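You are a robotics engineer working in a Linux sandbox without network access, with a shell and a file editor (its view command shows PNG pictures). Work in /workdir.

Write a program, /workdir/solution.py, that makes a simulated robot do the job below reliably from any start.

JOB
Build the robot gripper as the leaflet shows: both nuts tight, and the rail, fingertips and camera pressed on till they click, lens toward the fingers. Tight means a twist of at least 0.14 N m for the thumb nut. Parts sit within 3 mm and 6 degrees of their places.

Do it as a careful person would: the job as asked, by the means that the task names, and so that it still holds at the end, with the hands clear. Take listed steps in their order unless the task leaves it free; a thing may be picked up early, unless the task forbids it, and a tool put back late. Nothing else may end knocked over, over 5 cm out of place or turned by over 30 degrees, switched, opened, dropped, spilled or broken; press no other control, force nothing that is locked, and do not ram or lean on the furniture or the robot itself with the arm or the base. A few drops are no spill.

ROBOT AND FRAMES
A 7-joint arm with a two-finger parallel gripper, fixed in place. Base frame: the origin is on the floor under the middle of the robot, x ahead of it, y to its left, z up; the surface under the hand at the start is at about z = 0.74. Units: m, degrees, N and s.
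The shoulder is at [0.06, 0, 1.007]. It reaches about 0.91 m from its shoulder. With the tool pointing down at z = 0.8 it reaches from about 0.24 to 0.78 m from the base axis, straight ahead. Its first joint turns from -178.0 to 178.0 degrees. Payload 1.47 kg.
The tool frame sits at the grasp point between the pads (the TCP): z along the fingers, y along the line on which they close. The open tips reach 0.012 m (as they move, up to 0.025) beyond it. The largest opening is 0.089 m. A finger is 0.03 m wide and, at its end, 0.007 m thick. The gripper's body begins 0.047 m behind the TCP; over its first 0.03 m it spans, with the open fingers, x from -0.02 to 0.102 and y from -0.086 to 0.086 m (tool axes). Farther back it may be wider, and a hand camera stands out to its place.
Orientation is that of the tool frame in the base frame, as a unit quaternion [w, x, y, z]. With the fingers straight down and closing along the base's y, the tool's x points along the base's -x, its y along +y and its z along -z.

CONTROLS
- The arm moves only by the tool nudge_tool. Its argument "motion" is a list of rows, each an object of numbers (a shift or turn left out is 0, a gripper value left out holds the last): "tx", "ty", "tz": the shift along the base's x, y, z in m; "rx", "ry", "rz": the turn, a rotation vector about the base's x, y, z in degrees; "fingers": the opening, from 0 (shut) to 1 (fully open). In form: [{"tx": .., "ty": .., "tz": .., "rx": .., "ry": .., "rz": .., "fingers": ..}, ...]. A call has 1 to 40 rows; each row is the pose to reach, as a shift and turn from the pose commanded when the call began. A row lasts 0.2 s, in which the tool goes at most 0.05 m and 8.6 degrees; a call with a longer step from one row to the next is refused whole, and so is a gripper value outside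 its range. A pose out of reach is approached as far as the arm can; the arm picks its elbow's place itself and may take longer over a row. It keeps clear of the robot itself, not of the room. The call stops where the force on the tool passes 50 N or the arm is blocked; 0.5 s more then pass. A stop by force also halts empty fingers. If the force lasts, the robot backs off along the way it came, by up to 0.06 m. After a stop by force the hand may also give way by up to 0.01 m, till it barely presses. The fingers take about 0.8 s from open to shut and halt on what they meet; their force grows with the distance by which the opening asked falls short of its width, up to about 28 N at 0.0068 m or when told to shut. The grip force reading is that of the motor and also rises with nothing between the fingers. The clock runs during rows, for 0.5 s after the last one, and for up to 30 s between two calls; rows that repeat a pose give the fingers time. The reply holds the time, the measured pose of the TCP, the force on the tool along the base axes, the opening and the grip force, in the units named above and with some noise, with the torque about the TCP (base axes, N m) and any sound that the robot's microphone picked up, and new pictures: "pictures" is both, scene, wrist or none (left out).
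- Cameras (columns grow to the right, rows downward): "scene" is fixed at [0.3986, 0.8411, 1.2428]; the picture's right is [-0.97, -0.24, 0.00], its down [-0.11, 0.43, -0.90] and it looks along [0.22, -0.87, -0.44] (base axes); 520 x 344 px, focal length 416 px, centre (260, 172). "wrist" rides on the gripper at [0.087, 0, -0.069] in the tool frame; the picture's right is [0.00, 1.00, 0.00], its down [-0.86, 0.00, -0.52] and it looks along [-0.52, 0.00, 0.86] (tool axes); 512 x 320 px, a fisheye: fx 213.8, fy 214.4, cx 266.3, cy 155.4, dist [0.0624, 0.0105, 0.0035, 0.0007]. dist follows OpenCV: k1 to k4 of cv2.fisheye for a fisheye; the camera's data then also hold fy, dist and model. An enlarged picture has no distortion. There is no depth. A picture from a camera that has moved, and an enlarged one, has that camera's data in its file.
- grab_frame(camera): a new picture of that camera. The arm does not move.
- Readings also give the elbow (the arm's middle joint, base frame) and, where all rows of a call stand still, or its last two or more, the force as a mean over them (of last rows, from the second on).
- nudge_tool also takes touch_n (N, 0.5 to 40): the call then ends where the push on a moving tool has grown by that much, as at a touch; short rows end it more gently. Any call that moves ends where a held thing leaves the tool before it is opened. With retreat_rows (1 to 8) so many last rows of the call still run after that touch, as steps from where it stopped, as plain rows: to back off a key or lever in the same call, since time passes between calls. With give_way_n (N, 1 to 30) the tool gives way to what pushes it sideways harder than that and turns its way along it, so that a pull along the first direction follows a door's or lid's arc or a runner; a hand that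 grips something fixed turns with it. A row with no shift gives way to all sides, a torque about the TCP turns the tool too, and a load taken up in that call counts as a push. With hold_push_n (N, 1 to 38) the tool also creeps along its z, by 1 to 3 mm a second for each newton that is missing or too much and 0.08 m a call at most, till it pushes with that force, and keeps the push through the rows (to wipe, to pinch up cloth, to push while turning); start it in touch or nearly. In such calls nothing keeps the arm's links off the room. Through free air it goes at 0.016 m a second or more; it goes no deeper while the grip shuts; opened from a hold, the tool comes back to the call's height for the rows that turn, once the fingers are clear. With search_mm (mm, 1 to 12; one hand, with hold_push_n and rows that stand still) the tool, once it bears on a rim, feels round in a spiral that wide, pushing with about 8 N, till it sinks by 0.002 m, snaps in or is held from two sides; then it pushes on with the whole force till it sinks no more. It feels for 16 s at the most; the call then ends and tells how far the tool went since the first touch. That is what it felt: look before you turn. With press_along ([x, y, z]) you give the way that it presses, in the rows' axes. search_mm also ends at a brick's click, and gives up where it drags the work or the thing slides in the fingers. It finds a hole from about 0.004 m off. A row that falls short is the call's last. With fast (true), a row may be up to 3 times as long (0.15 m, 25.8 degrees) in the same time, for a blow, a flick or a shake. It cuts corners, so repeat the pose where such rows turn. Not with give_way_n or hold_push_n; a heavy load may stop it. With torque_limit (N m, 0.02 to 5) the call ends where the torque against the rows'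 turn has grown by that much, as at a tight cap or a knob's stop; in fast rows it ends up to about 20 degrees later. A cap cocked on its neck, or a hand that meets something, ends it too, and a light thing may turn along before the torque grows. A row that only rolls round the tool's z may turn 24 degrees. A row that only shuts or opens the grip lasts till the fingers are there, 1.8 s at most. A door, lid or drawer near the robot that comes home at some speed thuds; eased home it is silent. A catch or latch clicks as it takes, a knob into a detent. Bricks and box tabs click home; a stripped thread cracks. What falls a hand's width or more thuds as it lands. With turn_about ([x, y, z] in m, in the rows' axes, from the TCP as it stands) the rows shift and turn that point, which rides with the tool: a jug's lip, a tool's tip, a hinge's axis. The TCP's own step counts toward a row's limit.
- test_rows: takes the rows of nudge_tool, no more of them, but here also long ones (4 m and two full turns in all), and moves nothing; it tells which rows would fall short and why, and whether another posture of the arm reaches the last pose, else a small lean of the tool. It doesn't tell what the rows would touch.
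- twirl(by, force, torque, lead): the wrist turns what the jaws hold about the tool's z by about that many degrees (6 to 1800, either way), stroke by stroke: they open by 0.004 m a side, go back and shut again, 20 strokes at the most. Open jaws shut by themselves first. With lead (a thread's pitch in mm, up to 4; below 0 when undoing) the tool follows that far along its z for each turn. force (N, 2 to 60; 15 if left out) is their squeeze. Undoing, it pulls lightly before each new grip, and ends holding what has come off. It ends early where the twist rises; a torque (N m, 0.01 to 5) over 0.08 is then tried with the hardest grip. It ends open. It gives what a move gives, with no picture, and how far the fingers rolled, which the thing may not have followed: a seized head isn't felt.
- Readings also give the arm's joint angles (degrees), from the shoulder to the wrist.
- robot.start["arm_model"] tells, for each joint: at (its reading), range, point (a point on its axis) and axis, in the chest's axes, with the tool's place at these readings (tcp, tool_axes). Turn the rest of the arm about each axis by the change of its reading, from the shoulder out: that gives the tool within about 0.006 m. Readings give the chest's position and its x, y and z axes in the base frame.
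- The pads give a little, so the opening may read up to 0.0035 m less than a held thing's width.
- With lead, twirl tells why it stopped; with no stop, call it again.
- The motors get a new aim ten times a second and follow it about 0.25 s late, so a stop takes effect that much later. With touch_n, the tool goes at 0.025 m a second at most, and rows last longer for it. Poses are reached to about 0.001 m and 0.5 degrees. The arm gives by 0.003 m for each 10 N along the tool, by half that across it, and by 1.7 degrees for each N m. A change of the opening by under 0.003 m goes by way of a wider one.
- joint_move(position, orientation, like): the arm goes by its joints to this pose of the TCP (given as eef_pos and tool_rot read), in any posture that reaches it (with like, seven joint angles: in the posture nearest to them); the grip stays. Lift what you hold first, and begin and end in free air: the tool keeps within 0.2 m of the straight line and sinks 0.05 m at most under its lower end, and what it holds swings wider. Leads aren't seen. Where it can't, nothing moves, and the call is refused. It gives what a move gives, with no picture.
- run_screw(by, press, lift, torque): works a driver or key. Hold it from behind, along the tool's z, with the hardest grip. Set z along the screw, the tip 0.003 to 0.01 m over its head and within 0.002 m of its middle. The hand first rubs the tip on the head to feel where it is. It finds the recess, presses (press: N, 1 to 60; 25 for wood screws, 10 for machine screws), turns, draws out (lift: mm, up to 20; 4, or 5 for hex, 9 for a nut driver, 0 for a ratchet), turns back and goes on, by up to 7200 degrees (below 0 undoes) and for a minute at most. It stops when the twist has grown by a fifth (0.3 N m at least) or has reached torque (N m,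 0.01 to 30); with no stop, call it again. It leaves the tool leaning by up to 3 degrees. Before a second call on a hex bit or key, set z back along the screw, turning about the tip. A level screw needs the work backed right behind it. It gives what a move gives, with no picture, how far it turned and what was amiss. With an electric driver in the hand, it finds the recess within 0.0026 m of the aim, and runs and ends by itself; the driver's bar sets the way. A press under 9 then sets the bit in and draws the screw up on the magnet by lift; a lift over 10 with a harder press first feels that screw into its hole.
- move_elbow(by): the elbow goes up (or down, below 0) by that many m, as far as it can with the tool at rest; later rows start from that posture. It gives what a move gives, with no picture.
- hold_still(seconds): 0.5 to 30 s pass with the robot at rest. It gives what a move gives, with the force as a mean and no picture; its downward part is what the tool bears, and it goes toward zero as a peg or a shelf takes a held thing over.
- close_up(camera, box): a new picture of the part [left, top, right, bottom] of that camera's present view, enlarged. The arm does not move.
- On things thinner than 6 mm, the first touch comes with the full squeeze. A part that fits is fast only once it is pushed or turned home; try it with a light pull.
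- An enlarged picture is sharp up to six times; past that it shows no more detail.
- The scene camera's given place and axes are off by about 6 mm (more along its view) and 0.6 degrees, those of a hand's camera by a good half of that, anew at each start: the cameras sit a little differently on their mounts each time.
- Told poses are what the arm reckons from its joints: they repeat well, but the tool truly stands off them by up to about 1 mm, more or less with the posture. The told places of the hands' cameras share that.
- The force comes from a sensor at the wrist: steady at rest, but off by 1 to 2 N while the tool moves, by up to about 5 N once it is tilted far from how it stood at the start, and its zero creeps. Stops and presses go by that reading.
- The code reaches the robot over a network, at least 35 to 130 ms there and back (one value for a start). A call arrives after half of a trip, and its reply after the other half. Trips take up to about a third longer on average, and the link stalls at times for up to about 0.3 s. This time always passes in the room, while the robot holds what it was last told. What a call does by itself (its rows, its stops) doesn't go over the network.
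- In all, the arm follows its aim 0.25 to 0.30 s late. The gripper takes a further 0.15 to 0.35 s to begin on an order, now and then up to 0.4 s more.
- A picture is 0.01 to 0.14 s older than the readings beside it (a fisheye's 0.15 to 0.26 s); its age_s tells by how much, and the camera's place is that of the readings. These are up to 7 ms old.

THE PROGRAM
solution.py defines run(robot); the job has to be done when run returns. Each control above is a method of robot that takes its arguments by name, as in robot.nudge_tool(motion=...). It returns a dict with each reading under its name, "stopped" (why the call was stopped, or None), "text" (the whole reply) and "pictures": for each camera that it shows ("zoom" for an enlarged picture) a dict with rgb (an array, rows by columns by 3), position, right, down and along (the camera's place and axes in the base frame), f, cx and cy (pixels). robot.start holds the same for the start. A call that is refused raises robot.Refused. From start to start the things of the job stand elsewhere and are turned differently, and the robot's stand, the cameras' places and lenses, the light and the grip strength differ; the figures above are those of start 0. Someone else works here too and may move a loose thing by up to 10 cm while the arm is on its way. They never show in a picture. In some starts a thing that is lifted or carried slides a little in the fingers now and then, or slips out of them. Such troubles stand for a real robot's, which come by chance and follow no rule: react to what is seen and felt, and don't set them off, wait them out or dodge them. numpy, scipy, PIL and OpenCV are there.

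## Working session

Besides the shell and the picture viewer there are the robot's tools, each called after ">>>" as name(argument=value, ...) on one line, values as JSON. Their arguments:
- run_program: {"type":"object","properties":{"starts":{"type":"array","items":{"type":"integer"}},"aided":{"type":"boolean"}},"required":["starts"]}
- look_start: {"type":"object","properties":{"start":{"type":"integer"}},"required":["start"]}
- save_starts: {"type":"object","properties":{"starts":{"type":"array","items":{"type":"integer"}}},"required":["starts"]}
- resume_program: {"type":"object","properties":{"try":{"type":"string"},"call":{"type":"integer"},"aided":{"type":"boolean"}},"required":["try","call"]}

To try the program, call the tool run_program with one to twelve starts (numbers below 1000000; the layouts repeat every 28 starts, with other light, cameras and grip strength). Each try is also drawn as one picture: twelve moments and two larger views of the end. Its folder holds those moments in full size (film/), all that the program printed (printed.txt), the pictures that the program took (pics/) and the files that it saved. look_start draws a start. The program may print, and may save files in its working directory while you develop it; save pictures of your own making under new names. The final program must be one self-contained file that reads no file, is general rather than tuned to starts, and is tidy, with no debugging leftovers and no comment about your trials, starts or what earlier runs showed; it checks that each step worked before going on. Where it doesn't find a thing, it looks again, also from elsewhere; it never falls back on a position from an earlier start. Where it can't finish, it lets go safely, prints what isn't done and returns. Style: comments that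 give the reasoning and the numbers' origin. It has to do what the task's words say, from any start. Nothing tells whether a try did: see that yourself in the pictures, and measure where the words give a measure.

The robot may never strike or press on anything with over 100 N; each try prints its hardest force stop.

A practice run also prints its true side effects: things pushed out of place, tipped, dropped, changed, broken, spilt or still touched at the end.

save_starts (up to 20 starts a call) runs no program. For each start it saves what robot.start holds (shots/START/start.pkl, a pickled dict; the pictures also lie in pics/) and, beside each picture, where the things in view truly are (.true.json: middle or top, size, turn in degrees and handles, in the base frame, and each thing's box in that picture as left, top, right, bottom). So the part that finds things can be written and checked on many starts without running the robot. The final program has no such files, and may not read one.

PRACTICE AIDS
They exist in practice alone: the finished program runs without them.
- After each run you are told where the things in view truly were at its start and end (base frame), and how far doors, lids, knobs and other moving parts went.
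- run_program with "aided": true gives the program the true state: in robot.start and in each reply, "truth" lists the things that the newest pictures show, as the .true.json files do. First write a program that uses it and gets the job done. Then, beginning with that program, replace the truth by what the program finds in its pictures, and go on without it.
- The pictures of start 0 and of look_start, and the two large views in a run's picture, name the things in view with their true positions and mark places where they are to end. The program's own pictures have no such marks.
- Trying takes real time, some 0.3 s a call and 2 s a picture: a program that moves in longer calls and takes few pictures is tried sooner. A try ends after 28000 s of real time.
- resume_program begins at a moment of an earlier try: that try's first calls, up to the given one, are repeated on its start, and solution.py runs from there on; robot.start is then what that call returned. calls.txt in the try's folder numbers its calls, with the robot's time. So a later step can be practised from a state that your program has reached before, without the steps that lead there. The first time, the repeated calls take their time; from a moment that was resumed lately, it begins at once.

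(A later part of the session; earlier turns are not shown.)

```bash
cd /workdir && cat src/k_plan.py src/i_grasp.py
```

```text
# ---------------------------------------------------------------------------
# Planning a part's way to its seat: at once, or set down for a better hold
# ---------------------------------------------------------------------------

# What it costs to set a part down and take it anew, in the units of the grasps' costs.
REGRASP = 3.0

# The post and the finger barely stand, so they are stood against the foot's side. These are their poses before a
# wall that runs along x, with the side to which they would fall turned to it.
BRACED = {POST: at(y=-6), FINGER: at(y=-7, yaw=-90)}

# The tool's pose and opening at the part, the part's pose in the tool frame, and the width held. The part goes to a
# stop on the table, where brace may point to a wall; or else to its seat, where it arrives in the like turn twin.
Move = collections.namedtuple('Move', 'cost thing tool opening hold width stop brace twin')
# The shut fingers' pose behind a part, and the pull that brings it nearer.
Drag = collections.namedtuple('Drag', 'cost thing tool pull')


def move_of(cost, thing, here, grasp, stop=None, brace=None, twin=None):
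    return Move(cost, thing, here.tool(grasp), here.opening(grasp), inverse(here.grasps.tools[grasp]),
                here.grasps.widths[grasp], stop, brace, twin)


def is_braced(kind, rest):
    return kind in BRACED and rest[2, 2] > 0.999


def stop_costs(kind):
    """The cost of setting a part down in each of its rests; one that topples easily costs more."""
    return np.array([REGRASP + (1 if is_braced(kind, rest) else (10 / kind.steadiness(rest[:3, :3])) ** 2)
                     for rest in kind.rests])


def onward_costs(kind, seated):
    """For each rest and each grasp: what the way on to the seat costs once the part is lifted from that rest."""
    lying, own = np.array(lying_ways_of(kind)), grasps_of(kind).costs
    onward = np.tile(seated, (len(lying), 1))
    for _ in range(3):
        through = lying + (stop_costs(kind) + (own + lying + onward).min(1))[:, None]
        onward = np.array([np.minimum(seated, np.delete(through, k, 0).min(0)) for k in range(len(lying))])
    return onward


def free_spots(scene, relief, thing):
    """Bare places for a part, well within reach: roomy ones near its way to the foot first."""
    cells = scene.cells[scene.open_cells() & (scene.table.inside(scene.cells) > thing.kind.radius + 0.03)]
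    grid, step = relief.maps[8]
    room = cv2.distanceTransform((grid < TABLE_Z + MM).astype(np.uint8), cv2.DIST_L2, 5) * step * MM
    room = room[tuple(((cells[:, :2] - relief.CORNER) / (step * MM)).astype(int).T)] - thing.kind.radius
    radius = np.linalg.norm((cells - SHOULDER)[:, :2], axis=1)
    way = sum(np.linalg.norm((cells - other.middle)[:, :2], axis=1) for other in (thing, *scene.of(FOOT)))
    cost = way + 12 * np.maximum(0, 0.05 - room) + 5 * np.maximum(0, np.abs(radius - 0.46) - 0.08)
    spots = []
    for k in np.argsort(cost):
        if room[k] > 0.004 and 0.28 < radius[k] < 0.68 and all(math.dist(cells[k], p) > 0.07 for p in spots + scene.blocked):
            spots.append(cells[k])
    return spots


def stops(kind, rest, spots, foot, relief):
    """Ways to set a part down in a rest, the cheapest first: a further cost, the pose, and the way to its brace."""
    if is_braced(kind, rest) and foot:
        for (yaw, half), x in itertools.product(((0, 55), (90, 84.9), (-90, 84.9), (180, 55)), (0, 20, -20, 40, -40)):
            wall = foot.pose @ at(yaw=yaw) @ at(x, -half)
            T, brace = wall @ BRACED[kind], wall[:3, 1]
            # The part's lower end must have room to come in from the front.
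            points = apply(T, kind.points)
            if relief.above(points - 0.012 * brace * (points[:, 2:] < TABLE_Z + 0.018), 8) > -0.001:
                yield 0, T, brace
    upright = sum(np.allclose(rest[2, :3], (rest @ twin)[2, :3], atol=0.01) for twin in kind.twins)
    for count, spot in enumerate(spots):
        for yaw in np.arange(0, 360 / upright, 30) + heading(spot - SHOULDER):
            yield 0.25 * count + 30 * is_braced(kind, rest), pose(turn('z', yaw), spot) @ rest, None


def staged_moves(scene, relief, thing, here, seated, foot):
    """Moves that set the part down where it can be taken for its seat, or at least nearer to that."""
    kind, own = thing.kind, here.grasps.costs
    lying, onward = np.array(lying_ways_of(kind)), onward_costs(kind, seated)
    hopes = (own + here.costs.min(0) + lying).min(1) + stop_costs(kind) + (own + lying + onward).min(1)
    best, spots = math.inf, free_spots(scene, relief, thing)[:14]
    for k in np.argsort(hopes):
        useful = np.isfinite(lying[k]) & (np.isfinite(here.costs.min(0)) | np.isfinite(onward[k]))
        for extra, T, brace in stops(kind, kind.rests[k], spots, foot, relief):
            if hopes[k] + 1.5 * extra >= best:
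                break
            stop, cost = Stance(kind, T, relief, only=useful), stop_costs(kind)[k] + extra
            grasps, costs = best_grasps([here, stop], limit=best - cost)
            if len(grasps):
                _, further = best_grasps([stop], onward[k], limit=best - cost - costs[0])
                if len(further):
                    best = cost + costs[0] + further[0]
                    yield move_of(best, thing, here, grasps[0], stop.place(grasps[0]), brace)


def stances_of(thing, relief, failed):
    """The ways to take a part where it is: first square to it, then ever more askew. Grasps like failed ones cost more."""
    grasps = grasps_of(thing.kind)
    for skews in ((0,), (12, -12), (24, -24)):
        here = Stance(thing.kind, thing.pose, relief, skews=skews)
        for tool in failed:
            like = ((grasps.tools[:, :3, :3] * tool[:3, :3]).sum((1, 2)) > 2.9)
            here.costs += 2.0 * (like & (np.linalg.norm(grasps.tools[:, :3, 3] - tool[:3, 3], axis=1) < 0.008))
        here.test(np.flatnonzero(np.isfinite(here.costs.min(0))))
        yield here


def can_take(thing, relief):
    return any(len(best_grasps([Stance(thing.kind, thing.pose, relief, skews=(skew,))])[0]) for skew in (0, 12, -12))


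def plan_move(scene, thing, seat, lean, haste=0.0, ahead=None):
    """The next move for a part, or None. Haste makes a further stop dearer.

    With ahead, the shapes that will be built before its turn comes, the part is only moved to a stop,
    and one where it won't be in the way of the work.
    """
    kind, relief = thing.kind, scene.relief(thing)
    later = Relief(scene.shapes(thing) + ahead, scene.table) if ahead else relief
    there = Stance(kind, seat, later, lean)
    there.test(np.flatnonzero(np.isfinite(there.costs.min(0))))
    for here in stances_of(thing, relief, scene.failed[kind]):
        grasps, costs = best_grasps([here, there]) if ahead is None and not here.skews.any() else ([], [])
        moves = [move_of(cost - haste, thing, here, grasp, twin=inverse(seat) @ there.place(grasp))
                 for grasp, cost in zip(grasps, costs)]
        least = (here.grasps.costs + here.costs.min(0)).min() + (there.grasps.costs + there.costs.min(0)).min()
        if not moves or moves[0].cost > least + REGRASP:
            moves += staged_moves(scene, later, thing, here, there.costs.min(0), ahead is None and scene.of(FOOT)[0])
        if moves:
            return min(moves, key=lambda move: move.cost)
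    return None


def plan_drag(scene, thing):
    """A pull that brings a part 25 mm or more nearer, with the shut fingers behind it or in its hole; or None."""
    kind, relief = thing.kind, scene.relief(thing)
    weight, body = apply(thing.pose, kind.weight_at), apply(thing.pose, kind.points[::3])
    fingers = box_points([np.add(box, [(-2, 2)] * 3) for box in hand_boxes(0)[0]], 3)
    corner, radius = np.array([-0.016, 0, tip_reach(0)]), math.dist(weight[:2], SHOULDER[:2])
    marks, drags = np.arange(0, 0.16, 0.003)[:, None], []
    for veer, facing, lean in itertools.product(range(-60, 61, 15), (0, 0.5, 1), (0, 15, 30, 38, 46, 54)):
        outward = heading(weight - SHOULDER)
        pull = -turn('z', outward + veer)[:, 0]
        rot = turn('z', outward + facing * veer) @ turn('y', -lean) @ DOWN
        first = pose(rot, np.r_[weight[:2], TABLE_Z + 0.0025] - rot @ corner)
        for back in marks[:, 0]:
            tool = shifted(first, -back * pull)
            if not kind.occupies(apply(inverse(thing.pose) @ tool, fingers)).any():
                break
        tools = np.array([shifted(tool, way) for way in marks * pull])
        free = np.isfinite(strain(tools)) & (relief.spare(tools, 0, 0) > MM)
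        free &= relief.above(body + (marks * pull)[:, None], 8) > -0.002
        if free[0]:
            length = marks[np.argmin(np.r_[free, False]) - 1, 0]
            # With the tool upright the arm reaches 0.72 m from its shoulder; to 0.66 m is near enough.
            gain = radius - max(0.66, math.dist((weight + length * pull)[:2], SHOULDER[:2]))
            if gain > 0.025:
                length = min(length, 0.015 + (radius - 0.66) / math.cos(math.radians(veer)))
                drags.append(Drag(strain(tool[None])[0] + abs(veer) / 60 - 60 * gain, thing, tool, length * pull))
    return min(drags, key=lambda drag: drag.cost, default=None)


def plan_rest(scene, thing):
    """A place on the table for a part as it is held now: in one of its rests, or else just as it hangs."""
    kind, relief = thing.kind, scene.relief(thing)
    width, found = round(thing.width, 3), []
    rests = [(rest @ twin, cost + (rest is not kind.usual) + 30 * is_braced(kind, rest))
             for rest, cost in zip(kind.rests, stop_costs(kind)) for twin in kind.twins[:4]
             if lean_of(rest @ twin @ inverse(thing.hold)) < MOST_LEAN + 5]
    rests.append((kind.resting(DOWN @ thing.hold[:3, :3]), 25))
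    for (count, spot), (rest, cost) in itertools.product(enumerate(free_spots(scene, relief, thing)[:10]), rests):
        places = np.array([pose(turn('z', yaw), spot) @ rest for yaw in range(0, 360, 30)])
        tools = places @ inverse(thing.hold)
        # After a slide the fingers may reach lower than the part, which then has to fall the rest of the way.
        falls = np.maximum(0, -relief.spare(tools, width, width + PLAY))
        found += zip(strain(tools) + cost + 0.2 * count + 1000 * falls, places)
    cost, place = min(found, key=lambda f: f[0], default=(np.inf, None))
    if cost == np.inf:
        raise Trouble(f'there is no place to set the {kind.name} down')
    return place


# ---------------------------------------------------------------------------
# Grasps: which hold serves both where a part lies and where it is to go
# ---------------------------------------------------------------------------

# The fingers stand this much wider than a part while they go round it.
PLAY = 0.009
# Leaning further than this, the wrist would come down to the things on the table.
MOST_LEAN = 56
# From this far back along the fingers (mm) the camera sees a part past the fingertips.
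HOVER = 55


def struck(boxes, points, places):
    """For each of the places, whether the boxes (mm), shifted there, hold any of the points."""
    hit = np.zeros(len(places), bool)
    for low, high in np.moveaxis(np.array(boxes) * MM, -1, 1) if len(places) else ():
        near = points[((points > low + places.min(0)) & (points < high + places.max(0))).all(1)] - places[:, None]
        hit |= ((near > low) & (near < high)).all(-1).any(-1)
    return hit


class Grasps:
    """All the ways to hold a kind: the tool's pose in the part's frame, the width held, and a cost."""

    def __init__(self, kind):
        rows = [row for grip in kind.grips for row in self.of_grip(kind, grip)]
        self.tools, self.widths, self.costs = (np.concatenate(column) for column in zip(*rows))

    @staticmethod
    def of_grip(kind, grip):
        width, face = round(grip.size[1], 4), grip.size[0] * grip.size[2]
        share = (np.arange(14) + 0.5) / 14 - 0.5
        patch = np.array([(u * grip.size[0], 0, v * grip.size[2]) for u in share for v in share])
        depth, side = np.array(list(itertools.product([*range(5, 12), *range(12, 38, 2)], (0, 6, -6, 12, -12)))).T * MM
        # The hand keeps 1 to 2 mm from the part, but for the pads' faces, which are meant to touch.
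        fingers, rest = swept_boxes(width + 3.5 * MM, min(width + PLAY, FULL_GAP))
        boxes = [np.add(box, ((-1.2, 1.2), (-1, 1), (0, 2))) for box in fingers + rest]
        points = apply(inverse(grip.frame), kind.points)
        for angle, flip in itertools.product(range(0, 360, 5), (0, 180)):
            rot = turn('y', angle) @ turn('z', flip)
            x, _, z = (patch @ rot).T
            tip = depth - np.abs(rot[:, 2]) @ (grip.size * (0.5, 0, 0.5))
            # A pad is 29 mm wide and 42 mm long, and its corners are round.
            ahead = tip[:, None] - 0.8 * MM - z
            aside = 14.5 * MM - np.abs(x - side[:, None])
            held = (ahead > 0) & (ahead < 42 * MM) & (aside > 0) & (ahead + aside > 2.5 * MM)
            area = held.mean(1) * face
            keep = np.flatnonzero(area > min(18e-6, 0.4 * face))
            places = np.c_[side, 0 * side, tip - tip_reach(width)][keep]
            tools = np.tile(grip.frame @ pose(rot), (len(keep), 1, 1))
            tools[:, :3, 3] += places @ (grip.frame[:3, :3] @ rot).T
            free = ~struck(boxes, points @ rot, places)
            middle = apply(grip.frame, held @ patch / np.maximum(1, held.sum(1))[:, None])
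            lever = np.linalg.norm(middle - kind.weight_at, axis=1)
            cost = grip.cost + 2.5 * (1 - np.minimum(1, area / min(face, 300e-6))) ** 2 + 8 * lever + 40 * np.abs(side)
            yield tools[free], np.full(free.sum(), width), (cost + 5 * depth)[keep][free]


grasps_of = functools.cache(Grasps)


def lean_of(tools):
    return np.degrees(np.arccos(np.clip(-tools[..., 2, 2], -1, 1)))


def strain(tools):
    """What these poses cost the arm; infinite where it can't take them, or can't hover behind them."""
    _, radius, _, _, _, roll = np.moveaxis(polar(tools), -1, 0)
    lean, reach = lean_of(tools), np.minimum(spare_reach(tools), spare_reach(tools @ at(z=-HOVER)) + 0.002)
    tucked = np.linalg.norm((wrist_of(tools) - SHOULDER)[..., :2], axis=-1)
    cost = (lean / 25) ** 2 + 0.02 * lean + (roll / 130) ** 4 + (roll / 250) ** 2
    cost += 40 * np.maximum(0, 0.03 - reach) + 15 * np.maximum(0, 0.22 - tucked)
    # The last joint turns 175 degrees either way; a sideways lean uses some of that.
    return np.where((reach > 0.006) & (tucked > 0.13) & (radius > 0.2) & (np.abs(roll) < 168 - 0.5 * lean), cost, np.inf)


def upright_ways(kind, places, lean):
    """For each place of a part and each grasp, whether the hand leans no further, and sideways by 37 degrees at most."""
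    ups = places[:, 2, :3] @ grasps_of(kind).tools[:, :3, :3]
    return ((np.abs(ups[..., 1]) < 0.6) & (ups[..., 2] <= 1e-3 - math.cos(math.radians(lean)))).T


def lying_ways(kind, rest):
    """The cost of each grasp of a part that lies on an empty table, wherever that is."""
    grasps = grasps_of(kind)
    costs = np.full(len(grasps.costs), np.inf)
    for place in rest @ np.array(kind.twins):
        for width in np.unique(grasps.widths):
            index = np.flatnonzero(upright_ways(kind, place[None], MOST_LEAN)[0] & (grasps.widths == width))
            tools = place @ grasps.tools[index]
            fingers, body = (box_points(boxes, 200) @ tools[:, 2, :3].T + tools[:, 2, 3]
                             for boxes in swept_boxes(width, min(width + PLAY, FULL_GAP)))
            free = (fingers.min(0) > 1.3 * MM) & (body.min(0) > 7 * MM)
            costs[index[free]] = np.minimum(costs[index[free]], (lean_of(tools[free]) / 25) ** 2)
    return costs


lying_ways_of = functools.cache(lambda kind: [lying_ways(kind, rest) for rest in kind.rests])


class Stance:
    """What each grasp costs with the part in a given pose. Clearance is tested only when asked for."""

    def __init__(self, kind, T, relief, lean=MOST_LEAN, only=None, skews=(0,)):
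        self.grasps, self.relief = grasps_of(kind), relief
        # A skewed grasp comes at the part turned about the vertical; the closing pads swing it round.
        middle = apply(T, kind.centre)
        self.places = np.array([twisted(T @ twin, np.radians([0, 0, 0, 0, 0, skew]), middle)
                                for skew in skews for twin in kind.twins])
        self.skews = np.repeat(np.abs(skews), len(kind.twins))
        self.play = PLAY + 2 * kind.radius * np.sin(np.radians(self.skews))
        ways = upright_ways(kind, self.places, lean)
        place, grasp = np.nonzero(ways if only is None else ways & only)
        self.costs = np.full(ways.shape, np.inf)
        tools = self.places[place] @ self.grasps.tools[grasp]
        # A first, cheap test: the fingertips' corners must be above the table.
        tips = np.array([tip_reach(width) for width in np.unique(self.grasps.widths)])
        tips = tips[np.searchsorted(np.unique(self.grasps.widths), self.grasps.widths[grasp])]
        lowest = tools[:, 2, 3] + tips * tools[:, 2, 2] - 0.016 * np.abs(tools[:, 2, 0]) - self.floor(T, kind)
        keep = (lowest > 1.2 * MM) & (self.grasps.widths[grasp] + self.play[place] < FULL_GAP + 0.004)
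        if keep.any():
            self.costs[place[keep], grasp[keep]] = strain(tools[keep]) + 0.1 * self.skews[place[keep]]
        self.tested = np.zeros(len(self.grasps.costs), bool)
        self.level = min(self.floor(T, kind) - TABLE_Z, 0.002)

    @staticmethod
    def floor(T, kind):
        return apply(T, kind.corners)[:, 2].min()

    def place(self, grasp):
        return self.places[self.costs[:, grasp].argmin()]

    def tool(self, grasp):
        return self.place(grasp) @ self.grasps.tools[grasp]

    def opening(self, grasp):
        return min(FULL_GAP, self.grasps.widths[grasp] + self.play[self.costs[:, grasp].argmin()])

    def test(self, index):
        """Test the hand's clearance in these grasps, at the part and 40 mm back along the fingers."""
        index = index[~self.tested[index]]
        self.tested[index] = True
        place, grasp = np.nonzero(np.isfinite(self.costs[:, index]))
        grasp = index[grasp]
        openings = np.c_[self.grasps.widths[grasp], np.minimum(FULL_GAP, self.grasps.widths[grasp] + self.play[place])]
        for pair in np.unique(openings, axis=0):
            alike_rows = np.flatnonzero((openings == pair).all(1))
            for rows in np.array_split(alike_rows, 1 + len(alike_rows) // 300):
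                tools = self.places[place[rows]] @ self.grasps.tools[grasp[rows]]
                # The relief's table is the nominal one; the part's own underside tells the true height.
                tools[:, 2, 3] -= self.level * (self.level < 0.002)
                spare = np.minimum(self.relief.spare(tools, *pair), self.relief.spare(tools @ at(z=-40), *pair))
                self.costs[place[rows], grasp[rows]] += np.where(spare > 0.9 * MM, 0, np.inf)


def best_grasps(stances, extra=0.0, limit=math.inf):
    """The cheapest grasp under the limit that serves in all the stances, and its cost; both as lists of one or none."""
    base = stances[0].grasps.costs + extra
    for batch in itertools.count(1):
        total = base + sum(stance.costs.min(0) for stance in stances)
        order = np.flatnonzero(total < limit)
        order = order[np.argsort(total[order])]
        tested = np.logical_and.reduce([stance.tested[order] for stance in stances])
        if tested[:1].all():
            return order[:1], total[order[:1]]
        for stance in stances:
            stance.test(order[~tested][:min(20 * batch, 300)])
```

```bash
cd /workdir && cat src/o_build.py src/m_work.py src/l_steps.py
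```

```text
# ---------------------------------------------------------------------------
# Building
# ---------------------------------------------------------------------------

# The nuts must take 0.14 N m; the rest is for what the wrist's sensor and side loads add.
TWIST = 0.2
# A nut sinks 8 mm in 6.5 turns.
PITCH = 1.25
# Places to try round the one that a picture gives: in mm along the line of sight, where it errs most, and across it.
PECKS = [(0, 0), (0, 0), (0.7, 0), (-0.7, 0), (0, 0.5), (0, -0.5), (1.4, 0), (-1.4, 0), (0, 0)]
# The moves, regrasps included, after which a step is given up.
PATIENCE = 16


class Builder(Inspector):
    """Puts the parts in, step by step."""

    def line_up(self, step, twin):
        """Bring the held part just over its seat. Returns the tool's pose that has it seated."""
        scene, arm, thing = self.scene, self.arm, self.scene.held
        for _ in range(3):
            self.view_seat(step)
            tool = self.seat(step) @ twin @ inverse(thing.hold)
            width = round(thing.width, 3)
            if strain(tool[None])[0] == np.inf or scene.relief().spare(tool[None], width, width + PLAY)[0] < -0.3 * MM:
                raise Trouble(f'as the {thing.kind.name} is held, the hand has no room at its seat')
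            if step.kind is NUT and (lean_of(tool) > 2 or np.linalg.norm(thing.hold[:2, 3]) > 0.0015):
                raise Trouble('the nut is held off the axis that it is to turn about')
            far = math.dist(arm.tool[:2, 3], tool[:2, 3]) > 0.003 or angle_between(arm.tool, tool) > 3
            arm.follow([raised(tool, step.depth + 9)] + [raised(tool, step.depth + 5)] * (not far), pace=0.3)
            scene.check_hold()
            if not far:
                return tool
        raise Trouble(f'the {thing.kind.name} will not line up with its seat')

    def lower(self, tool, touch, pace):
        """Go down to the pose that has the held part seated, or to a touch. Returns the height that is left."""
        self.arm.creep([raised(tool, -4)], touch, pace)
        self.scene.check_hold()
        return self.arm.tool[2, 3] - tool[2, 3]

    def peck(self, step, tool):
        """Find a finger's way into its socket by light touches; a spiral's push would lever the rail off its catch.

        A leaning hand knows the peg's distance to a few millimetres only. But once the peg stands on the rim
        its height is known, and a picture then shows just where it is.
        """
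        scene, arm, thing = self.scene, self.arm, self.scene.held
        for along, across in PECKS:
            height = self.lower(tool, 3, 0.9)
            if height < 0.55 * step.depth * MM:
                if height > 0.003:
                    self.lower(tool, 5, 0.6)
                return True
            view, seat = self.view_seat(step), self.seat(step)
            others, held = scene.around(), thing.pose
            held = fit([view], [(FINGER_PEG, held)], held, (1.5, 1.5, 1.5, 0.01, 0.01, 0.01), FINE, others).motion @ held
            end = view.onto(view.project(held[:3, 3]), seat[2, 3] + step.depth * MM)
            aside = turn('z', heading(end - view.eye)) @ (along, across, 0) * MM
            tool = shifted(seat @ inverse(pose(held[:3, :3], end)) @ arm.tool, aside)
            arm.follow([raised(arm.tool, 3), raised(tool, step.depth + 3)], pace=0.1)
        return False

    def insert(self, step, twin, reach):
        """Lower the held part into its seat, feeling for it up to reach (mm) aside. True if it is home."""
        scene, arm = self.scene, self.arm
        tool, heard = self.line_up(step, twin), len(arm.sounds)
        if step.kind is FINGER:
            return self.peck(step, tool)
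        height = self.lower(tool, 4, 1.25)
        if step.kind is NUT:
            return abs(height - 0.0085) < 0.003
        # With the hand upright, the arm finds a seat's height to about 1 mm.
        if height > 0.0025 and 'snap' not in arm.sounds[heard:]:
            arm.feel(12 if step.kind in CLICKING else 9, reach)
            scene.check_hold()
        if step.kind in CLICKING:
            # A press far out on the rail levers it off its catch from about 20 N on, so it grows by steps.
            for push in (8, 12, 16, 20):
                if 'snap' not in arm.sounds[heard:] and arm.tool[2, 3] - tool[2, 3] < 0.006:
                    arm.creep([raised(arm.tool, -12)], push, 0.6)
            return 'snap' in arm.sounds[heard:]
        if abs(arm.tool[2, 3] - tool[2, 3]) > min(4.5, 0.4 * step.depth) * MM:
            return False
        if step.kind is SLIDER:
            # It drops into the channel anywhere along the rail, but its link needs it within 1 mm.
            along = self.seat(step)[:3, 0]
            off = (tool[:3, 3] - arm.tool[:3, 3]) @ along
            if abs(off) > 0.6 * MM:
                arm.creep([raised(shifted(arm.tool, off * along), 0.3)], 3, 0.6)
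        return True

    def withdraw(self, step):
        """Lift the held part till it is clear of its seat. After a press the arm first has to give up its lead."""
        arm = self.arm
        for _ in range(4):
            lift = self.seat(step)[2, 3] + (step.depth + 9) * MM - self.held_corners()[:, 2].min()
            if lift > 0.002:
                arm.creep([shifted(arm.tool, lift * UP)], 20)
                self.scene.check_hold()

    def put_in(self, step, twin):
        thing = self.scene.held
        self.scene.travel(raised(self.seat(step) @ twin @ inverse(thing.hold), step.depth + 9))
        for reach in (3, 4, 5):
            if self.insert(step, twin, reach):
                return
            self.withdraw(step)
        raise Trouble(f'the {thing.kind.name} does not go in')

    def screw(self, step):
        """Run the nut that stands on its stud down and tighten it."""
        scene, arm, nut = self.scene, self.arm, self.scene.held
        nut.pose, scene.held = arm.tool @ nut.hold, None
        for _ in range(7):
            bound = 'twist' in str(arm.call('twirl', by=1800, force=20, torque=TWIST, lead=PITCH)['stopped'])
            view, seat = self.view_seat(step), self.seat(step)
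            start = shifted(seat, max(0, (arm.tool @ nut.hold)[2, 3] - seat[2, 3]) * UP)
            result = wide_fit([view], [(NUT, start)], start, (0.2, 0.2, 3, 0.1, 0.1, 0.01), scene.around(nut))
            if result.share < SEEN:
                scene.lose(nut)
                break
            nut.pose = result.motion @ start
            height = nut.pose[2, 3] - seat[2, 3]
            if bound and height < 0.0015:
                return self.back_out(nut.width + PLAY)
            if bound:
                # A nut that binds before it is down sits cocked on the thread, and rights itself when turned back.
                arm.call('twirl', by=-360, force=20, lead=-PITCH)
            # The fingers follow the thread blindly, so they are put back in their place on the nut.
            arm.creep([pose(arm.tool[:3, :3], seat[:3, 3] + (height + abs(nut.hold[2, 3])) * UP)], 3, 1)
        self.back_out(nut.width + PLAY)
        raise Trouble('the nut does not come tight')

    def carry_out(self, step, move):
        """Make a planned move. After trouble that the grasp may be to blame for, the next grasp is another one."""
        thing = move.thing
        on_stud = step.kind is NUT and self.sits(thing, step)
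        try:
            self.take(move)
            if move.stop is not None:
                return self.set_down(move.stop, move.brace)
            if not on_stud:
                self.put_in(step, move.twin)
        except Surprise:
            raise
        except Trouble:
            self.scene.failed[thing.kind].append(inverse(move.hold))
            raise
        if step.kind is NUT:
            self.screw(step)
        else:
            self.let_go()
        self.add(thing, step)
        if step.kind is not NUT:
            self.inspect([step.name], from_here=True)

    def early_move(self, thing):
        """A move to a stop for a part whose turn has not come, or None."""
        step = [step for step in STEPS if step.kind is thing.kind][-1]
        return plan_move(self.scene, thing, self.seat(step), step.lean, ahead=self.ahead(step))

    def ahead(self, step):
        """The shapes still to be built before this step."""
        poses = self.poses()
        earlier = itertools.takewhile(lambda other: other is not step, STEPS)
        return [(other.kind, poses[other.name]) for other in earlier if other.name not in self.built]

    def make_way(self, step, thing):
        """For a part that can't be taken: drag it nearer, or move what keeps the hand from it, or clear a lane."""
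        scene = self.scene
        drag = plan_drag(scene, thing)
        if drag:
            return self.drag(drag)
        lane = thing.middle + 0.06 * unit((SHOULDER - thing.middle) * (1, 1, 0))
        near = sorted((other for other in scene.loose() if other is not thing and math.dist(other.middle, lane) < 0.22),
                      key=lambda other: np.linalg.norm(other.corners - lane, axis=1).min())[:5]
        for other in [other for other in near if can_take(thing, scene.relief(thing, other))] + near:
            move = self.early_move(other)
            if move:
                return self.carry_out(step, move)
        raise Trouble(f'there is no way to take the {thing.kind.name}')

    def fetch_early(self):
        """Move a part that the growing work would put out of reach. True if there was one."""
        scene = self.scene
        for step in STEPS[5:]:
            for thing in scene.loose(step.kind):
                fixed = [shape for shape in scene.shapes(thing) if not shape[0].grips]
                if not can_take(thing, Relief(fixed + self.ahead(step), scene.table)):
                    move = self.early_move(thing)
                    if move:
                        self.carry_out(step, move)
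                    else:
                        self.make_way(step, thing)
                    return True
        return False

    def advance(self, step, tries):
        """One move toward a step. Each earlier try makes one more regrasp less welcome."""
        scene, parts = self.scene, self.scene.loose(step.kind)
        if not parts:
            raise Trouble(f'no {step.kind.name} is to be found')
        seated = [thing for thing in parts if self.sits(thing, step)]
        if seated and step.kind is not NUT:
            return self.add(seated[0], step)
        if step.kind is LINK and tries and not self.sits(self.built[step.host], STEP_NAMED[step.host]):
            self.remove(step.host)
            raise Trouble('the slider is out of its place')
        if step is STEPS[0] and tries < 6 and self.fetch_early():
            return
        moves = [plan_move(scene, thing, self.seat(step), step.lean, min(tries, 2)) for thing in seated or parts]
        if not any(moves):
            return self.make_way(step, parts[tries % len(parts)])
        self.carry_out(step, min(filter(None, moves), key=lambda move: move.cost))

    def find_missing(self, step):
        """Look for whatever was lost, and for the step's part if none is at hand."""
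        scene = self.scene
        if scene.lost or not scene.of(FOOT) or (step and not scene.loose(step.kind) and not scene.held):
            scene.search()
        if not scene.of(FOOT):
            raise Trouble('the foot is not to be found')
        if 'foot' not in self.built:
            foot = self.built['foot'] = scene.of(FOOT)[0]
            # The foot is the same both ways round. With the post on the far side, the arm needn't reach over it.
            foot.pose = foot.pose @ at(yaw=180 * (foot.pose[:3, 1] @ (foot.middle - SHOULDER) < 0))
            foot.built = True

    def steps_left(self):
        return [step for step in STEPS if step.name not in self.built]

    def build(self):
        """Work on the first step that isn't done. After any trouble, and at the end, the whole work is looked over."""
        tries, troubled = collections.Counter(), False
        while True:
            step = next(iter(self.steps_left()), None)
            name = step.name if step else 'last look'
            if tries[name] == PATIENCE:
                return False
            try:
                self.find_missing(step)
                if self.scene.held:
                    self.put_aside()
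                    self.find_missing(step)
                if troubled or not step:
                    # The nuts were felt to be tight, and the rail hides them.
                    self.inspect([name for name, thing in self.built.items() if thing.kind is not NUT])
                    troubled = False
                if not step:
                    return True
                self.advance(step, tries[name])
            except (Trouble, ValueError) as trouble:
                print(f'At the {name}: {trouble}.')
                troubled = True
            tries[name] += 1

    def finish(self):
        """Free the hand and take it well clear of the work."""
        if self.scene.held:
            self.put_aside()
        bearing = np.clip(self.arm.numbers()[0], -45, 45)
        self.scene.travel(from_polar((bearing, 0.3, 1.05, 0, 0, 0)), FULL_GAP)


def run(robot):
    builder, checked = Builder(robot), False
    try:
        builder.scene.survey()
        checked = builder.build()
        builder.finish()
    except (Trouble, ValueError) as trouble:
        print(f'Stopped: {trouble}.')
    left = [step.name for step in builder.steps_left()]
    left += ['pressing home a catch that let go'] * (builder.open_catches() > 0) + ['the last look'] * (not checked)
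    print('Not done: ' + ', '.join(left) + '.' if left else 'The gripper is built.')


# ---------------------------------------------------------------------------
# Taking parts and setting them down
# ---------------------------------------------------------------------------

class Handler:
    """Moves single parts about the table."""

    def __init__(self, robot):
        self.arm = Arm(robot)
        self.scene = Scene(self.arm, robot.start['pictures'])

    def approach(self, thing, tool, gap):
        """Hover, see where the part truly is, and bring the fingers to it. Returns the tool's pose aimed at."""
        arm, planned = self.arm, thing.pose
        self.scene.travel(tool @ at(z=-HOVER), gap)
        self.scene.locate(thing)
        if apart(thing.kind, planned, thing.pose) > 0.005 or angle_between(planned, thing.pose) > 6:
            raise Surprise(f'the {thing.kind.name} lies otherwise than it seemed')
        tool = thing.pose @ inverse(planned) @ tool
        arm.creep([tool @ at(z=-40), tool], 4, 4)
        if math.dist(arm.tool[:3, 3], tool[:3, 3]) > 0.002:
            self.back_out(gap)
            raise Trouble(f'the fingers stopped short of the {thing.kind.name}')
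        return tool

    def back_out(self, gap):
        self.arm.grip(gap)
        self.arm.follow([self.arm.tool @ at(z=-35)], pace=0.5)

    def take(self, move):
        arm, thing = self.arm, move.thing
        tool = self.approach(thing, move.tool, move.opening)
        arm.grip(0)
        # The pads give, so the gap may read up to 3.5 mm less than the width.
        if not -0.004 < arm.gap - move.width < 0.002:
            self.back_out(move.opening)
            raise Trouble(f'the fingers did not close on the {thing.kind.name}')
        # The pads centre the part and square it up; within their plane it stays as it lay.
        off = inverse(arm.tool) @ tool
        thing.hold = pose(turn('y', math.degrees(rotvec(off[:3, :3])[1])), off[:3, 3] * (1, 0, 1)) @ move.hold
        thing.width, self.scene.held = arm.gap, thing
        # What stands in a slot or socket comes out straight up, and slowly.
        sunk = -self.scene.relief().above(thing.corners, 1)
        if sunk > 0.003 and arm.creep([shifted(arm.tool, (min(sunk, 0.03) + 0.003) * UP)], 15):
            self.scene.check_hold()
            self.let_go()
            raise Trouble(f'the {thing.kind.name} is stuck')
        self.scene.check_hold()

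    def held_corners(self):
        held = self.scene.held
        return apply(self.arm.tool @ held.hold, held.kind.corners)

    def measure_hold(self, view):
        """See how the part sits in the fingers.

        One picture tells its distance only to about 1 mm, so its depth in the fingers is left as the arm
        found it, unless enough edges show a slide of more than that.
        """
        arm, thing = self.arm, self.scene.held
        others = self.scene.around(thing)
        frame, group = arm.tool @ at(z=tip_reach(arm.gap) / MM - 8), [(thing.kind, thing.pose)]
        firm = fit([view], group, frame, (1, 0.2, 0.1, 0.2, 0.6, 0.3), (3, *FINE), others)
        slid = wide_fit([view], group, frame, (3, 0.2, 3, 0.4, 6, 0.6), others)
        differ = np.linalg.norm(apply(firm.motion, thing.corners) - apply(slid.motion, thing.corners), axis=1).mean()
        margin = -0.01 if differ > 1.8 * MM and slid.borne > 45 else 0.1
        result = slid if slid.share > firm.share + margin else firm
        if result.share < SEEN:
            raise Trouble(f'the {thing.kind.name} does not sit in the fingers as it should')
        thing.hold = inverse(arm.tool) @ result.motion @ thing.pose

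    def let_go(self):
        thing = self.scene.held
        thing.pose, self.scene.held = self.arm.tool @ thing.hold, None
        self.back_out(thing.width + PLAY)

    def set_down(self, place, brace=None, look=True):
        """Put the held part on the table. One that is to be braced comes down 5 mm short and is slid to its wall."""
        scene, arm, thing = self.scene, self.arm, self.scene.held
        short = np.zeros(3) if brace is None else 0.005 * brace
        place = shifted(place, -short)
        tool, width = place @ inverse(thing.hold), round(thing.width, 3)
        scene.travel(raised(tool, 14 - min(0, scene.relief().spare(tool[None], width, width)[0]) / MM))
        if look:
            self.measure_hold(arm.look(self.held_corners(), 130))
            tool = place @ inverse(thing.hold)
        if not arm.creep([pose(tool[:3, :3], (*tool[:2, 3], arm.aim[2])), raised(tool, 3)], 3, 2):
            arm.creep([raised(tool, -8)], 2, 0.6)
        scene.check_hold()
        if look and arm.tool[2, 3] - tool[2, 3] > 0.006:
            scene.blocked.append(np.r_[place[:2, 3], TABLE_Z])
            raise Trouble(f'the {thing.kind.name} met something where it was to be set down')
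        if brace is not None:
            arm.creep([raised(arm.tool, 1), raised(shifted(arm.tool, 1.7 * short), 1)], 2, 0.5)
            arm.creep([raised(arm.tool, -5)], 2, 0.5)
        self.let_go()
        thing.pose, thing.doubt = shifted(place, short), LEVEL if brace is None else PROPPED
        if not look:
            scene.lose(thing)

    def put_aside(self):
        """Free the hand after some trouble. If the part's hold is in doubt, it is set down by touch and sought anew."""
        scene = self.scene
        try:
            self.set_down(plan_rest(scene, scene.held))
        except Trouble as trouble:
            print(f'While setting a part down: {trouble}.')
            if scene.held:
                self.set_down(plan_rest(scene, scene.held), look=False)

    def drag(self, drag):
        arm, thing = self.arm, drag.thing
        tool = self.approach(thing, drag.tool, 0)
        arm.creep([shifted(tool, drag.pull)], 10, 4)
        thing.pose = shifted(thing.pose, arm.tool[:3, 3] - tool[:3, 3])
        self.scene.lose(thing)
        clear = shifted(arm.tool, -0.003 * unit(drag.pull))
        arm.follow([clear, clear @ at(z=-40), raised(clear @ at(z=-40), 50)], pace=0.4)


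# ---------------------------------------------------------------------------
# The leaflet's steps
# ---------------------------------------------------------------------------

# Each part has its seat on a host (mm) and goes in by depth (mm); the hand may lean so far (degrees) there.
Step = collections.namedtuple('Step', 'name kind host seat depth lean')
# A link joins one of the crank's pins to a slider's; with the slider at x = 61 mm they are 46 mm apart, as its holes are.
CRANK_PIN, SLIDER_PIN = np.array([0, 18, 10]) * MM, np.array([-16, 8, 10]) * MM
STEPS = [
    Step('housing', HOUSING, 'foot', at(z=16), 16, 10),
    Step('first nut', NUT, 'foot', at(62, 0, 22), 10, 0),
    Step('second nut', NUT, 'foot', at(-62, 0, 22), 10, 0),
    Step('servo', SERVO, 'housing', at(z=6), 30, 10),
    Step('rail', RAIL, 'servo', at(z=30), 10, 10),
    Step('crank', CRANK, 'servo', at(z=40), 14, 10),
    Step('first slider', SLIDER, 'rail', at(60.7, 0, 10), 6, 10),
    Step('second slider', SLIDER, 'rail', at(-60.7, 0, 10, 180), 6, 10),
    Step('first link', LINK, 'first slider', None, 11, 10),
    Step('second link', LINK, 'second slider', None, 11, 10),
    Step('first finger', FINGER, 'first slider', at(10, 0, 10), 18, 50),
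    Step('second finger', FINGER, 'second slider', at(10, 0, 10), 18, 50),
    Step('first fingertip', FINGERTIP, 'first finger', at(-13, 0, 66), 18, 10),
    Step('second fingertip', FINGERTIP, 'second finger', at(-13, 0, 66), 18, 10),
    Step('post', POST, 'housing', at(0, 44, 6), 18, 50),
    Step('camera', CAMERA, 'post', at(0, 14, 82), 12, 10)]
STEP_NAMED = {step.name: step for step in STEPS}
CLICKING = (RAIL, FINGERTIP, CAMERA)

# How a seated part can be off its seat, with 0.3 to 0.6 mm of clearance: along x and y (mm), tilted, turned (degrees).
SLACK = {FOOT: (0.3, 0.3, 0.01, 0.15), HOUSING: (0.3, 0.3, 0.01, 0.2), NUT: (0.3, 0.3, 0.1, 0.01),
         SERVO: (0.3, 0.3, 0.2, 0.7), RAIL: (0.4, 0.4, 0.02, 0.7), CRANK: (0.3, 0.3, 0.05, 2),
         SLIDER: (1.5, 0.4, 0.05, 0.7), LINK: (0.7, 0.5, 0.1, 1), FINGER: (0.5, 0.3, 0.8, 1),
         FINGERTIP: (0.5, 0.5, 0.7, 1.5), POST: (0.2, 0.2, 1, 1), CAMERA: (0.7, 0.7, 1, 1.5)}


def link_pins(step, poses):
    """The two pins for a link: of the crank's two, the one on the same side as the slider's."""
    slider = apply(poses[step.host], SLIDER_PIN)
    return min(apply(poses['crank'], [CRANK_PIN * (1, s, 1) for s in SIDES]), key=lambda p: math.dist(p, slider)), slider


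def hosts_of(name):
    """The names of the parts that a step's part sits on."""
    step = STEP_NAMED.get(name)
    return [step.host, *['crank'] * (step.kind is LINK)] if step else []


def bearers_of(name):
    """The name itself and those of all the parts beneath it."""
    return {name}.union(*map(bearers_of, hosts_of(name)))


def seat_of(step, poses):
    """Where a step's part belongs, given the poses of the parts before it by their steps' names."""
    if step.kind is LINK:
        a, b = link_pins(step, poses)
        return pose(turn('z', heading(b - a)), (a + b) / 2)
    return poses[step.host] @ step.seat
```

```bash
cd /workdir && cat dev/t_plan.py dev/t_post.py; cat src/b_parts.py
```

```text
from t_bad import *
def scene2(s):
    sc,real=scene_of(s)
    if real:
        L,V=views_of(s); g=green_of(V); scans=[Scan(v,g,FULL_GAP) for v in V]
        sc.things=[Thing(LEAFLET,T) for T in leaflet_places(scans)]; sc.detect(scans,False)
    return sc
def show(T):
    n=polar(T); return 'r%.2f L%2.0f roll%4.0f'%(n[1],lean_of(T),n[5])
class Dry(Builder):
    def __init__(self,sc): self.scene=sc; self.built={}; self.out=[]; sc.search=lambda:None
    def take(self,m):
        self.m=m
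        if verbose: print('  ',m.thing.kind.name,'cost %.1f'%m.cost,'w%.0f'%(m.width*1e3),'pick',show(m.tool),'tcp',inverse(m.hold)[:3,3]*1e3,'stop %s %s'%(show(m.stop@inverse(m.hold)),m.stop[2,:3]) if m.stop is not None else '')
    def set_down(self,p,brace=None):
        m=self.m; m.thing.pose=p; self.out.append(m.thing.kind.name+('S' if m.opening>m.width+PLAY+1e-4 else '')+('|' if brace is not None else '^' if p[2,2]>.99 and m.thing.kind in(FINGER,POST) else '>'))
    def screw(self,st): pass
    def let_go(self): pass
    def inspect(self,*a,**k): pass
    def put_in(self,st,twin):
        t=self.m.thing; t.pose=self.seat(st); L=lean_of(t.pose@twin@inverse(self.m.hold))
        self.out.append('%s%s'%(st.kind.name[0].upper(),'%.0f'%L if L>6 else ''))
    def drag(self,d):
        d.thing.pose=shifted(d.thing.pose,d.pull-.009*unit(d.pull)); self.out.append('DRAG-%s(%.0f %s)'%(d.thing.kind.name,np.linalg.norm(d.pull)*1e3,show(d.tool)))
verbose=os.environ.get('V')
if __name__=='__main__':
  for s in map(int,sys.argv[1:]):
    sc=scene2(s); t0=time.time(); b=Dry(sc); b.find_missing(None)
    for st in STEPS:
        if not [t for t in sc.loose() if t.kind is st.kind]:
            th=Thing(st.kind,b.seat(st)); sc.things.append(th); th.built=True; b.built[st.name]=th; continue
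        for tries in range(8):
            try: b.advance(st,tries)
            except Trouble as e: b.out.append('!!'+str(e)); break
            if st.name in b.built: break
        if st.name not in b.built: b.out.append('FAIL'); break
    print(s,'%.0fs'%(time.time()-t0),' '.join(b.out),flush=True)
from t_plan import *
for s in map(int,sys.argv[1:]):
    sc=scene2(s); b=Dry(sc); b.find_missing(None); P=b.poses()
    post=sc.of(POST)[0]
    shapes=[(t.kind,t.pose) for t in sc.things if not t.kind.grips]+[(st.kind,P[st.name]) for st in STEPS[:14]]
    rel=Relief(shapes,sc.table); G=grasps_of(POST)
    out=[]
    for T in (post.pose,P['post']):
        h=Stance(POST,T,rel,56); h.test(np.flatnonzero(np.isfinite(h.costs.min(0)))); ok=np.isfinite(h.costs.min(0))
        ax=G.tools[ok][:,:3,2]; xg=np.abs(G.tools[ok][:,0,1])>.9
        L=np.degrees(np.arctan2(ax[:,1],-ax[:,2]))[xg]; Ly=np.degrees(np.arctan2(ax[:,0],-ax[:,2]))[~xg]
        out.append('x:%s y:%s'%((round(L.min()),round(L.max())) if len(L) else None,(round(Ly.min()),round(Ly.max())) if len(Ly) else None))
    r=lambda p:np.linalg.norm((p-SHOULDER)[:2]); f=sc.of(FOOT)[0]
    print(s,'post r%.3f dir%4.0f'%(r(post.middle),(heading(post.pose[:3,1])-heading(post.middle-SHOULDER)+180)%360-180),out[0],'| foot r%.2f dir%4.0f'%(r(f.middle),(heading(f.pose[:3,1])-heading(f.middle-SHOULDER)+180)%360-180),out[1],flush=True)


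# ---------------------------------------------------------------------------
# The kit. Sizes are in mm, measured in enlarged pictures. Each part's frame has
# its origin in the middle of its underside and stands as in the leaflet, with
# x along the rail and y toward the camera post.
# ---------------------------------------------------------------------------

def at(x=0.0, y=0.0, z=0.0, yaw=0.0):
    return pose(turn('z', yaw), np.array([x, y, z]) * MM)


class Grip:
    """Two opposite faces to hold: the axis across them, and the box (mm) that they bound, slanted about x."""

    def __init__(self, axis, x, y, z, cost=0.0, slant=0.0):
        box = np.array([(-v, v) if np.isscalar(v) else v for v in (x, y, z)]) * MM
        # In the grip's frame, as in the tool's, the fingers close along y.
        rot = {'x': turn('z', 90), 'y': np.eye(3), 'z': turn('x', 90)}[axis]
        self.frame, self.cost = pose(turn('x', slant) @ rot, box.mean(1)), cost
        self.size = np.abs(rot.T @ np.ptp(box, axis=1))


class Kind(Solid):
    """A kind of part. Its twins are the turns that leave it the same; lies is how it is laid out."""

    def __init__(self, name, prisms, grips=(), twins=(), lies=np.eye(3), **options):
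        super().__init__(prisms, **options)
        self.name, self.colour, self.grips = name, prisms[0].colour, grips
        self.twins, self.usual = [np.eye(4), *twins], self.resting(lies)

    def resting(self, rot):
        """The pose in which the part, so turned, stands on the plane z = 0 over the origin."""
        return pose(rot, (*-(rot @ self.centre)[:2], -(self.corners @ rot[2]).min()))

    def flipped(self, T):
        """The pose turned end for end in each of three ways; all of them fill the same box."""
        return [T @ pose(turn(axis, 180), self.centre - turn(axis, 180) @ self.centre) for axis in 'xyz']

    def weight_at(self):
        return self.low + (np.argwhere(self.voxels()).mean(0) - 0.5) * self.voxel

    def steadiness(self, rot):
        """By how many degrees the part, standing so turned, may tilt before it falls over."""
        arms = (self.corners - self.weight_at) @ rot.T
        feet = arms[arms[:, 2] < arms[:, 2].min() + 0.15 * MM]
        margin = -ConvexHull(feet[:, :2], qhull_options='QJ').equations[:, 2].max()
        return math.degrees(math.atan2(margin, -arms[:, 2].min()))

    def rests(self):
        """The ways in which the part can stand or lie on a table, the usual one first."""
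        found = [self.usual]
        for down in ConvexHull(self.corners).equations[:, :3]:
            rot = Rotation.align_vectors([-UP], [down])[0].as_matrix()
            known = any((rest @ twin)[2, :3] @ down < -0.998 for rest in found for twin in self.twins)
            if not known and self.steadiness(rot) > 3:
                found.append(self.resting(rot))
        return found


HALF_TURN = [at(yaw=180)]
SIDES = (1, -1)


def peg(width, depth, middle, low, high, colour, chamfer=1.2):
    """An upright peg, and the four hollows that chamfer its end."""
    prisms = [Prism(rect(width, depth, 0, middle), low, high, colour)]
    for (axis, size, centre), s in itertools.product(zip('yx', (width, depth), middle), SIDES):
        side = centre + s * size / 2
        prisms.append(Prism([(side, high - chamfer), (side, high), (side - s * chamfer, high)][::s], -25, 25, axis=axis))
    return prisms


FOOT = Kind('foot', [
    Prism(rect(169.8, 110, 9.8), 2, 15.9, 'slate'),
    Prism(rect(140, 80), 0, 2, 'slate'),
    *(Prism(disc(6, (62 * s, 0)), 15.9, 31, 'pin') for s in SIDES)], twins=HALF_TURN, spacing=2.5)
HOUSING = Kind('housing', [
    Prism(rect(149.65, 25.8, 12.9, steps=6), 0, 5.75, 'blue'),
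    Prism(rect(49.75, 46.7, 2.8), 0, 35.75, 'blue'),
    Prism(rect(25.9, 43.9, 1, (0, 31.95)), 0, 23.7, 'blue'),
    Prism(rect(28.8, 34.7), 6, 35.75),
    Prism(rect(16.6, 12.4, 0, (0, 44)), 6, 23.7),
    *(Prism(disc(6.9, (62 * s, 0)), 0, 5.75) for s in SIDES)],
    [Grip('x', 24.9, 20, (8, 35.7)), Grip('y', 22, 23.4, (25, 35.7), 0.3), Grip('x', 13, (25, 53), (0, 23.7), 1),
     Grip('y', (28, 62), 12.9, (0, 5.7), 2), Grip('y', (-62, -28), 12.9, (0, 5.7), 2)], spacing=2)
NUT = Kind('nut', [
    Prism(disc(21.5, steps=6), 3.6, 13.5, 'brass'),
    Prism(disc(16.3, steps=6), 0, 3.6, 'brass'),
    Prism(disc(6.7), 0, 13.5)],
    [Grip('y', 2, 10.9, (3.6, 13.5)), Grip('z', 6, 6, (0, 13.7), 0.5)],
    [at(yaw=a) for a in range(15, 360, 15)])
SERVO = Kind('servo', [
    Prism(rect(28, 34), 0, 39.6, 'black'),
    *peg(6.1, 10, (0, 0), 39.6, 53.2, 'brass')],
    [Grip('x', 14, 17, (0, 39.6)), Grip('y', 14, 17, (0, 39.6))], HALF_TURN)
RAIL = Kind('rail', [
    Prism(rect(183.75, 47.2, 2.9), 0, 9.55, 'steel'),
    *(Prism(rect(61.8, 47.2, 3.1, (60.98 * s, 0)), 9.55, 15.5, 'steel') for s in SIDES),
    Prism(rect(171.1, 31), 9.55, 15.5),
    Prism(rect(28.75, 34.7), 0, 9.55)],
    [Grip('y', 28, 23.6, (0, 9.5)), Grip('y', (33, 88), 23.6, (0, 15.5), 2), Grip('y', (-88, -33), 23.6, (0, 15.5), 2)],
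    HALF_TURN, spacing=2.5)
CRANK = Kind('crank', [
    Prism(rect(17.8, 53.9, 8.9, steps=5), 0, 9.5, 'red'),
    Prism(rect(6.5, 10.45), 0, 9.5),
    *(Prism(disc(5, (0, 18 * s)), 9.5, 19.9, 'pin') for s in SIDES)],
    [Grip('x', 8.9, 18, (0, 9.5)), Grip('y', 2, 27, (0, 9.5), 1)], HALF_TURN)
SLIDER = Kind('slider', [
    Prism(rect(48, 30.1, 2), 0, 9.75, 'white'),
    Prism(rect(28, 30.1, 2, (10, 0)), 9.75, 27.75, 'white'),
    Prism(rect(14.6, 20.5, 0, (10, 0)), 10, 27.75),
    Prism(disc(5, (-16, 8)), 9.75, 20.1, 'pin')],
    [Grip('y', (-2, 22), 15, (0, 27.7)), Grip('x', (-4, 24), 13, (11, 27.7), 0.5), Grip('x', 24, 13, (0, 9.7), 0.5),
     Grip('z', (-2, 22), 14, (0, 27.8), 0.5)])
LINK = Kind('link', [
    Prism(rect(59, 12.9, 6.45, steps=5), 0, 7.6, 'yellow'),
    *(Prism(disc(6.15, (23 * s, 0)), 0, 7.6) for s in SIDES)],
    [Grip('y', 23, 6.45, (0, 7.6)), Grip('x', 29.5, 2, (0, 7.6), 1)],
    HALF_TURN + [pose(turn(axis, 180), (0, 0, 7.6 * MM)) for axis in 'xy'])
FINGER = Kind('finger', [
    Prism([(-10.7, 18), (10.6, 18), (10.9, 38.6), (-4.4, 65.1), (-21.7, 65.1), (-21.45, 56.9)], -9.9, 9.9, 'orange', 'y'),
    Prism(rect(14, 19.8), 0, 18, 'orange'),
    *peg(8.1, 14, (-12.9, 0), 65.1, 84, 'orange')],
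    [Grip('x', (-17, -9), 7, (66, 83)), Grip('x', 7, 9.9, (0, 17), 0.3), Grip('y', (-13, 3), 9.9, (30, 62))],
    lies=turn('x', 90))
FINGER_PEG = Solid(FINGER.prisms[1:2], spacing=1)
FINGERTIP = Kind('fingertip', [
    Prism(rect(17.8, 23.9, 2.1), 0, 31.5, 'black'),
    Prism(rect(8.7, 14.6), 0, 18)],
    [Grip('x', 8.9, 10, (0, 31.5)), Grip('y', 7, 12, (0, 31.5)), Grip('z', 8, 11, (0, 31.5), 0.5)], HALF_TURN)
POST = Kind('post', [
    Prism(rect(16, 12), 0, 49.5, 'green'),
    Prism([(-6, 49.5), (6, 49.5), (20, 81.5), (8, 81.5)], -8, 8, 'green', 'x'),
    *peg(10, 8.1, (0, 14), 81.5, 93.8, 'green')],
    [Grip('x', 8, (6, 15), (66, 81)), Grip('x', 8, 6, (22, 49), 0.3), Grip('x', 5, (10, 18), (82.5, 93), 0.6),
     Grip('y', 5, (10, 18), (82.5, 93), 0.8), Grip('y', 8, 6, (10, 46), 0.8),
     Grip('y', 8, (1.5, 12.5), (51, 80), 0.8, slant=-23.6)])
CAMERA = Kind('camera', [
    Prism(rect(41.6, 24, 4), 0, 30.1, 'grey'),
    Prism(disc(17.7, (0, 17.6)), -17.8, -12, 'black', 'y'),
    Prism(rect(10.6, 8.7), 0, 12)],
    [Grip('x', 20.8, 8, (0, 30)), Grip('y', 7, (-17.8, 12), (11, 24), 1.5), Grip('z', 18, 10, (0, 30.1), 0.5)])

# What stands on the table besides: the post's rack, and the leaflet, which leans back from its lower edge.
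RACK = Kind('rack', [
    Prism(rect(200, 60, 5), 0, 16, 'wood'),
    *(Prism(rect(15, 21, 0, (x, 0)), 4, 16) for x in (-50, 20))], spacing=2.5)
LEAFLET = Kind('leaflet', [Prism([(0, 0), (3, 0), (135, 264), (132, 264)], -210, 210, 'paper', 'x')],
               spacing=6, voxel=2)
POST_IN_RACK = at(75, 0, 4)
```

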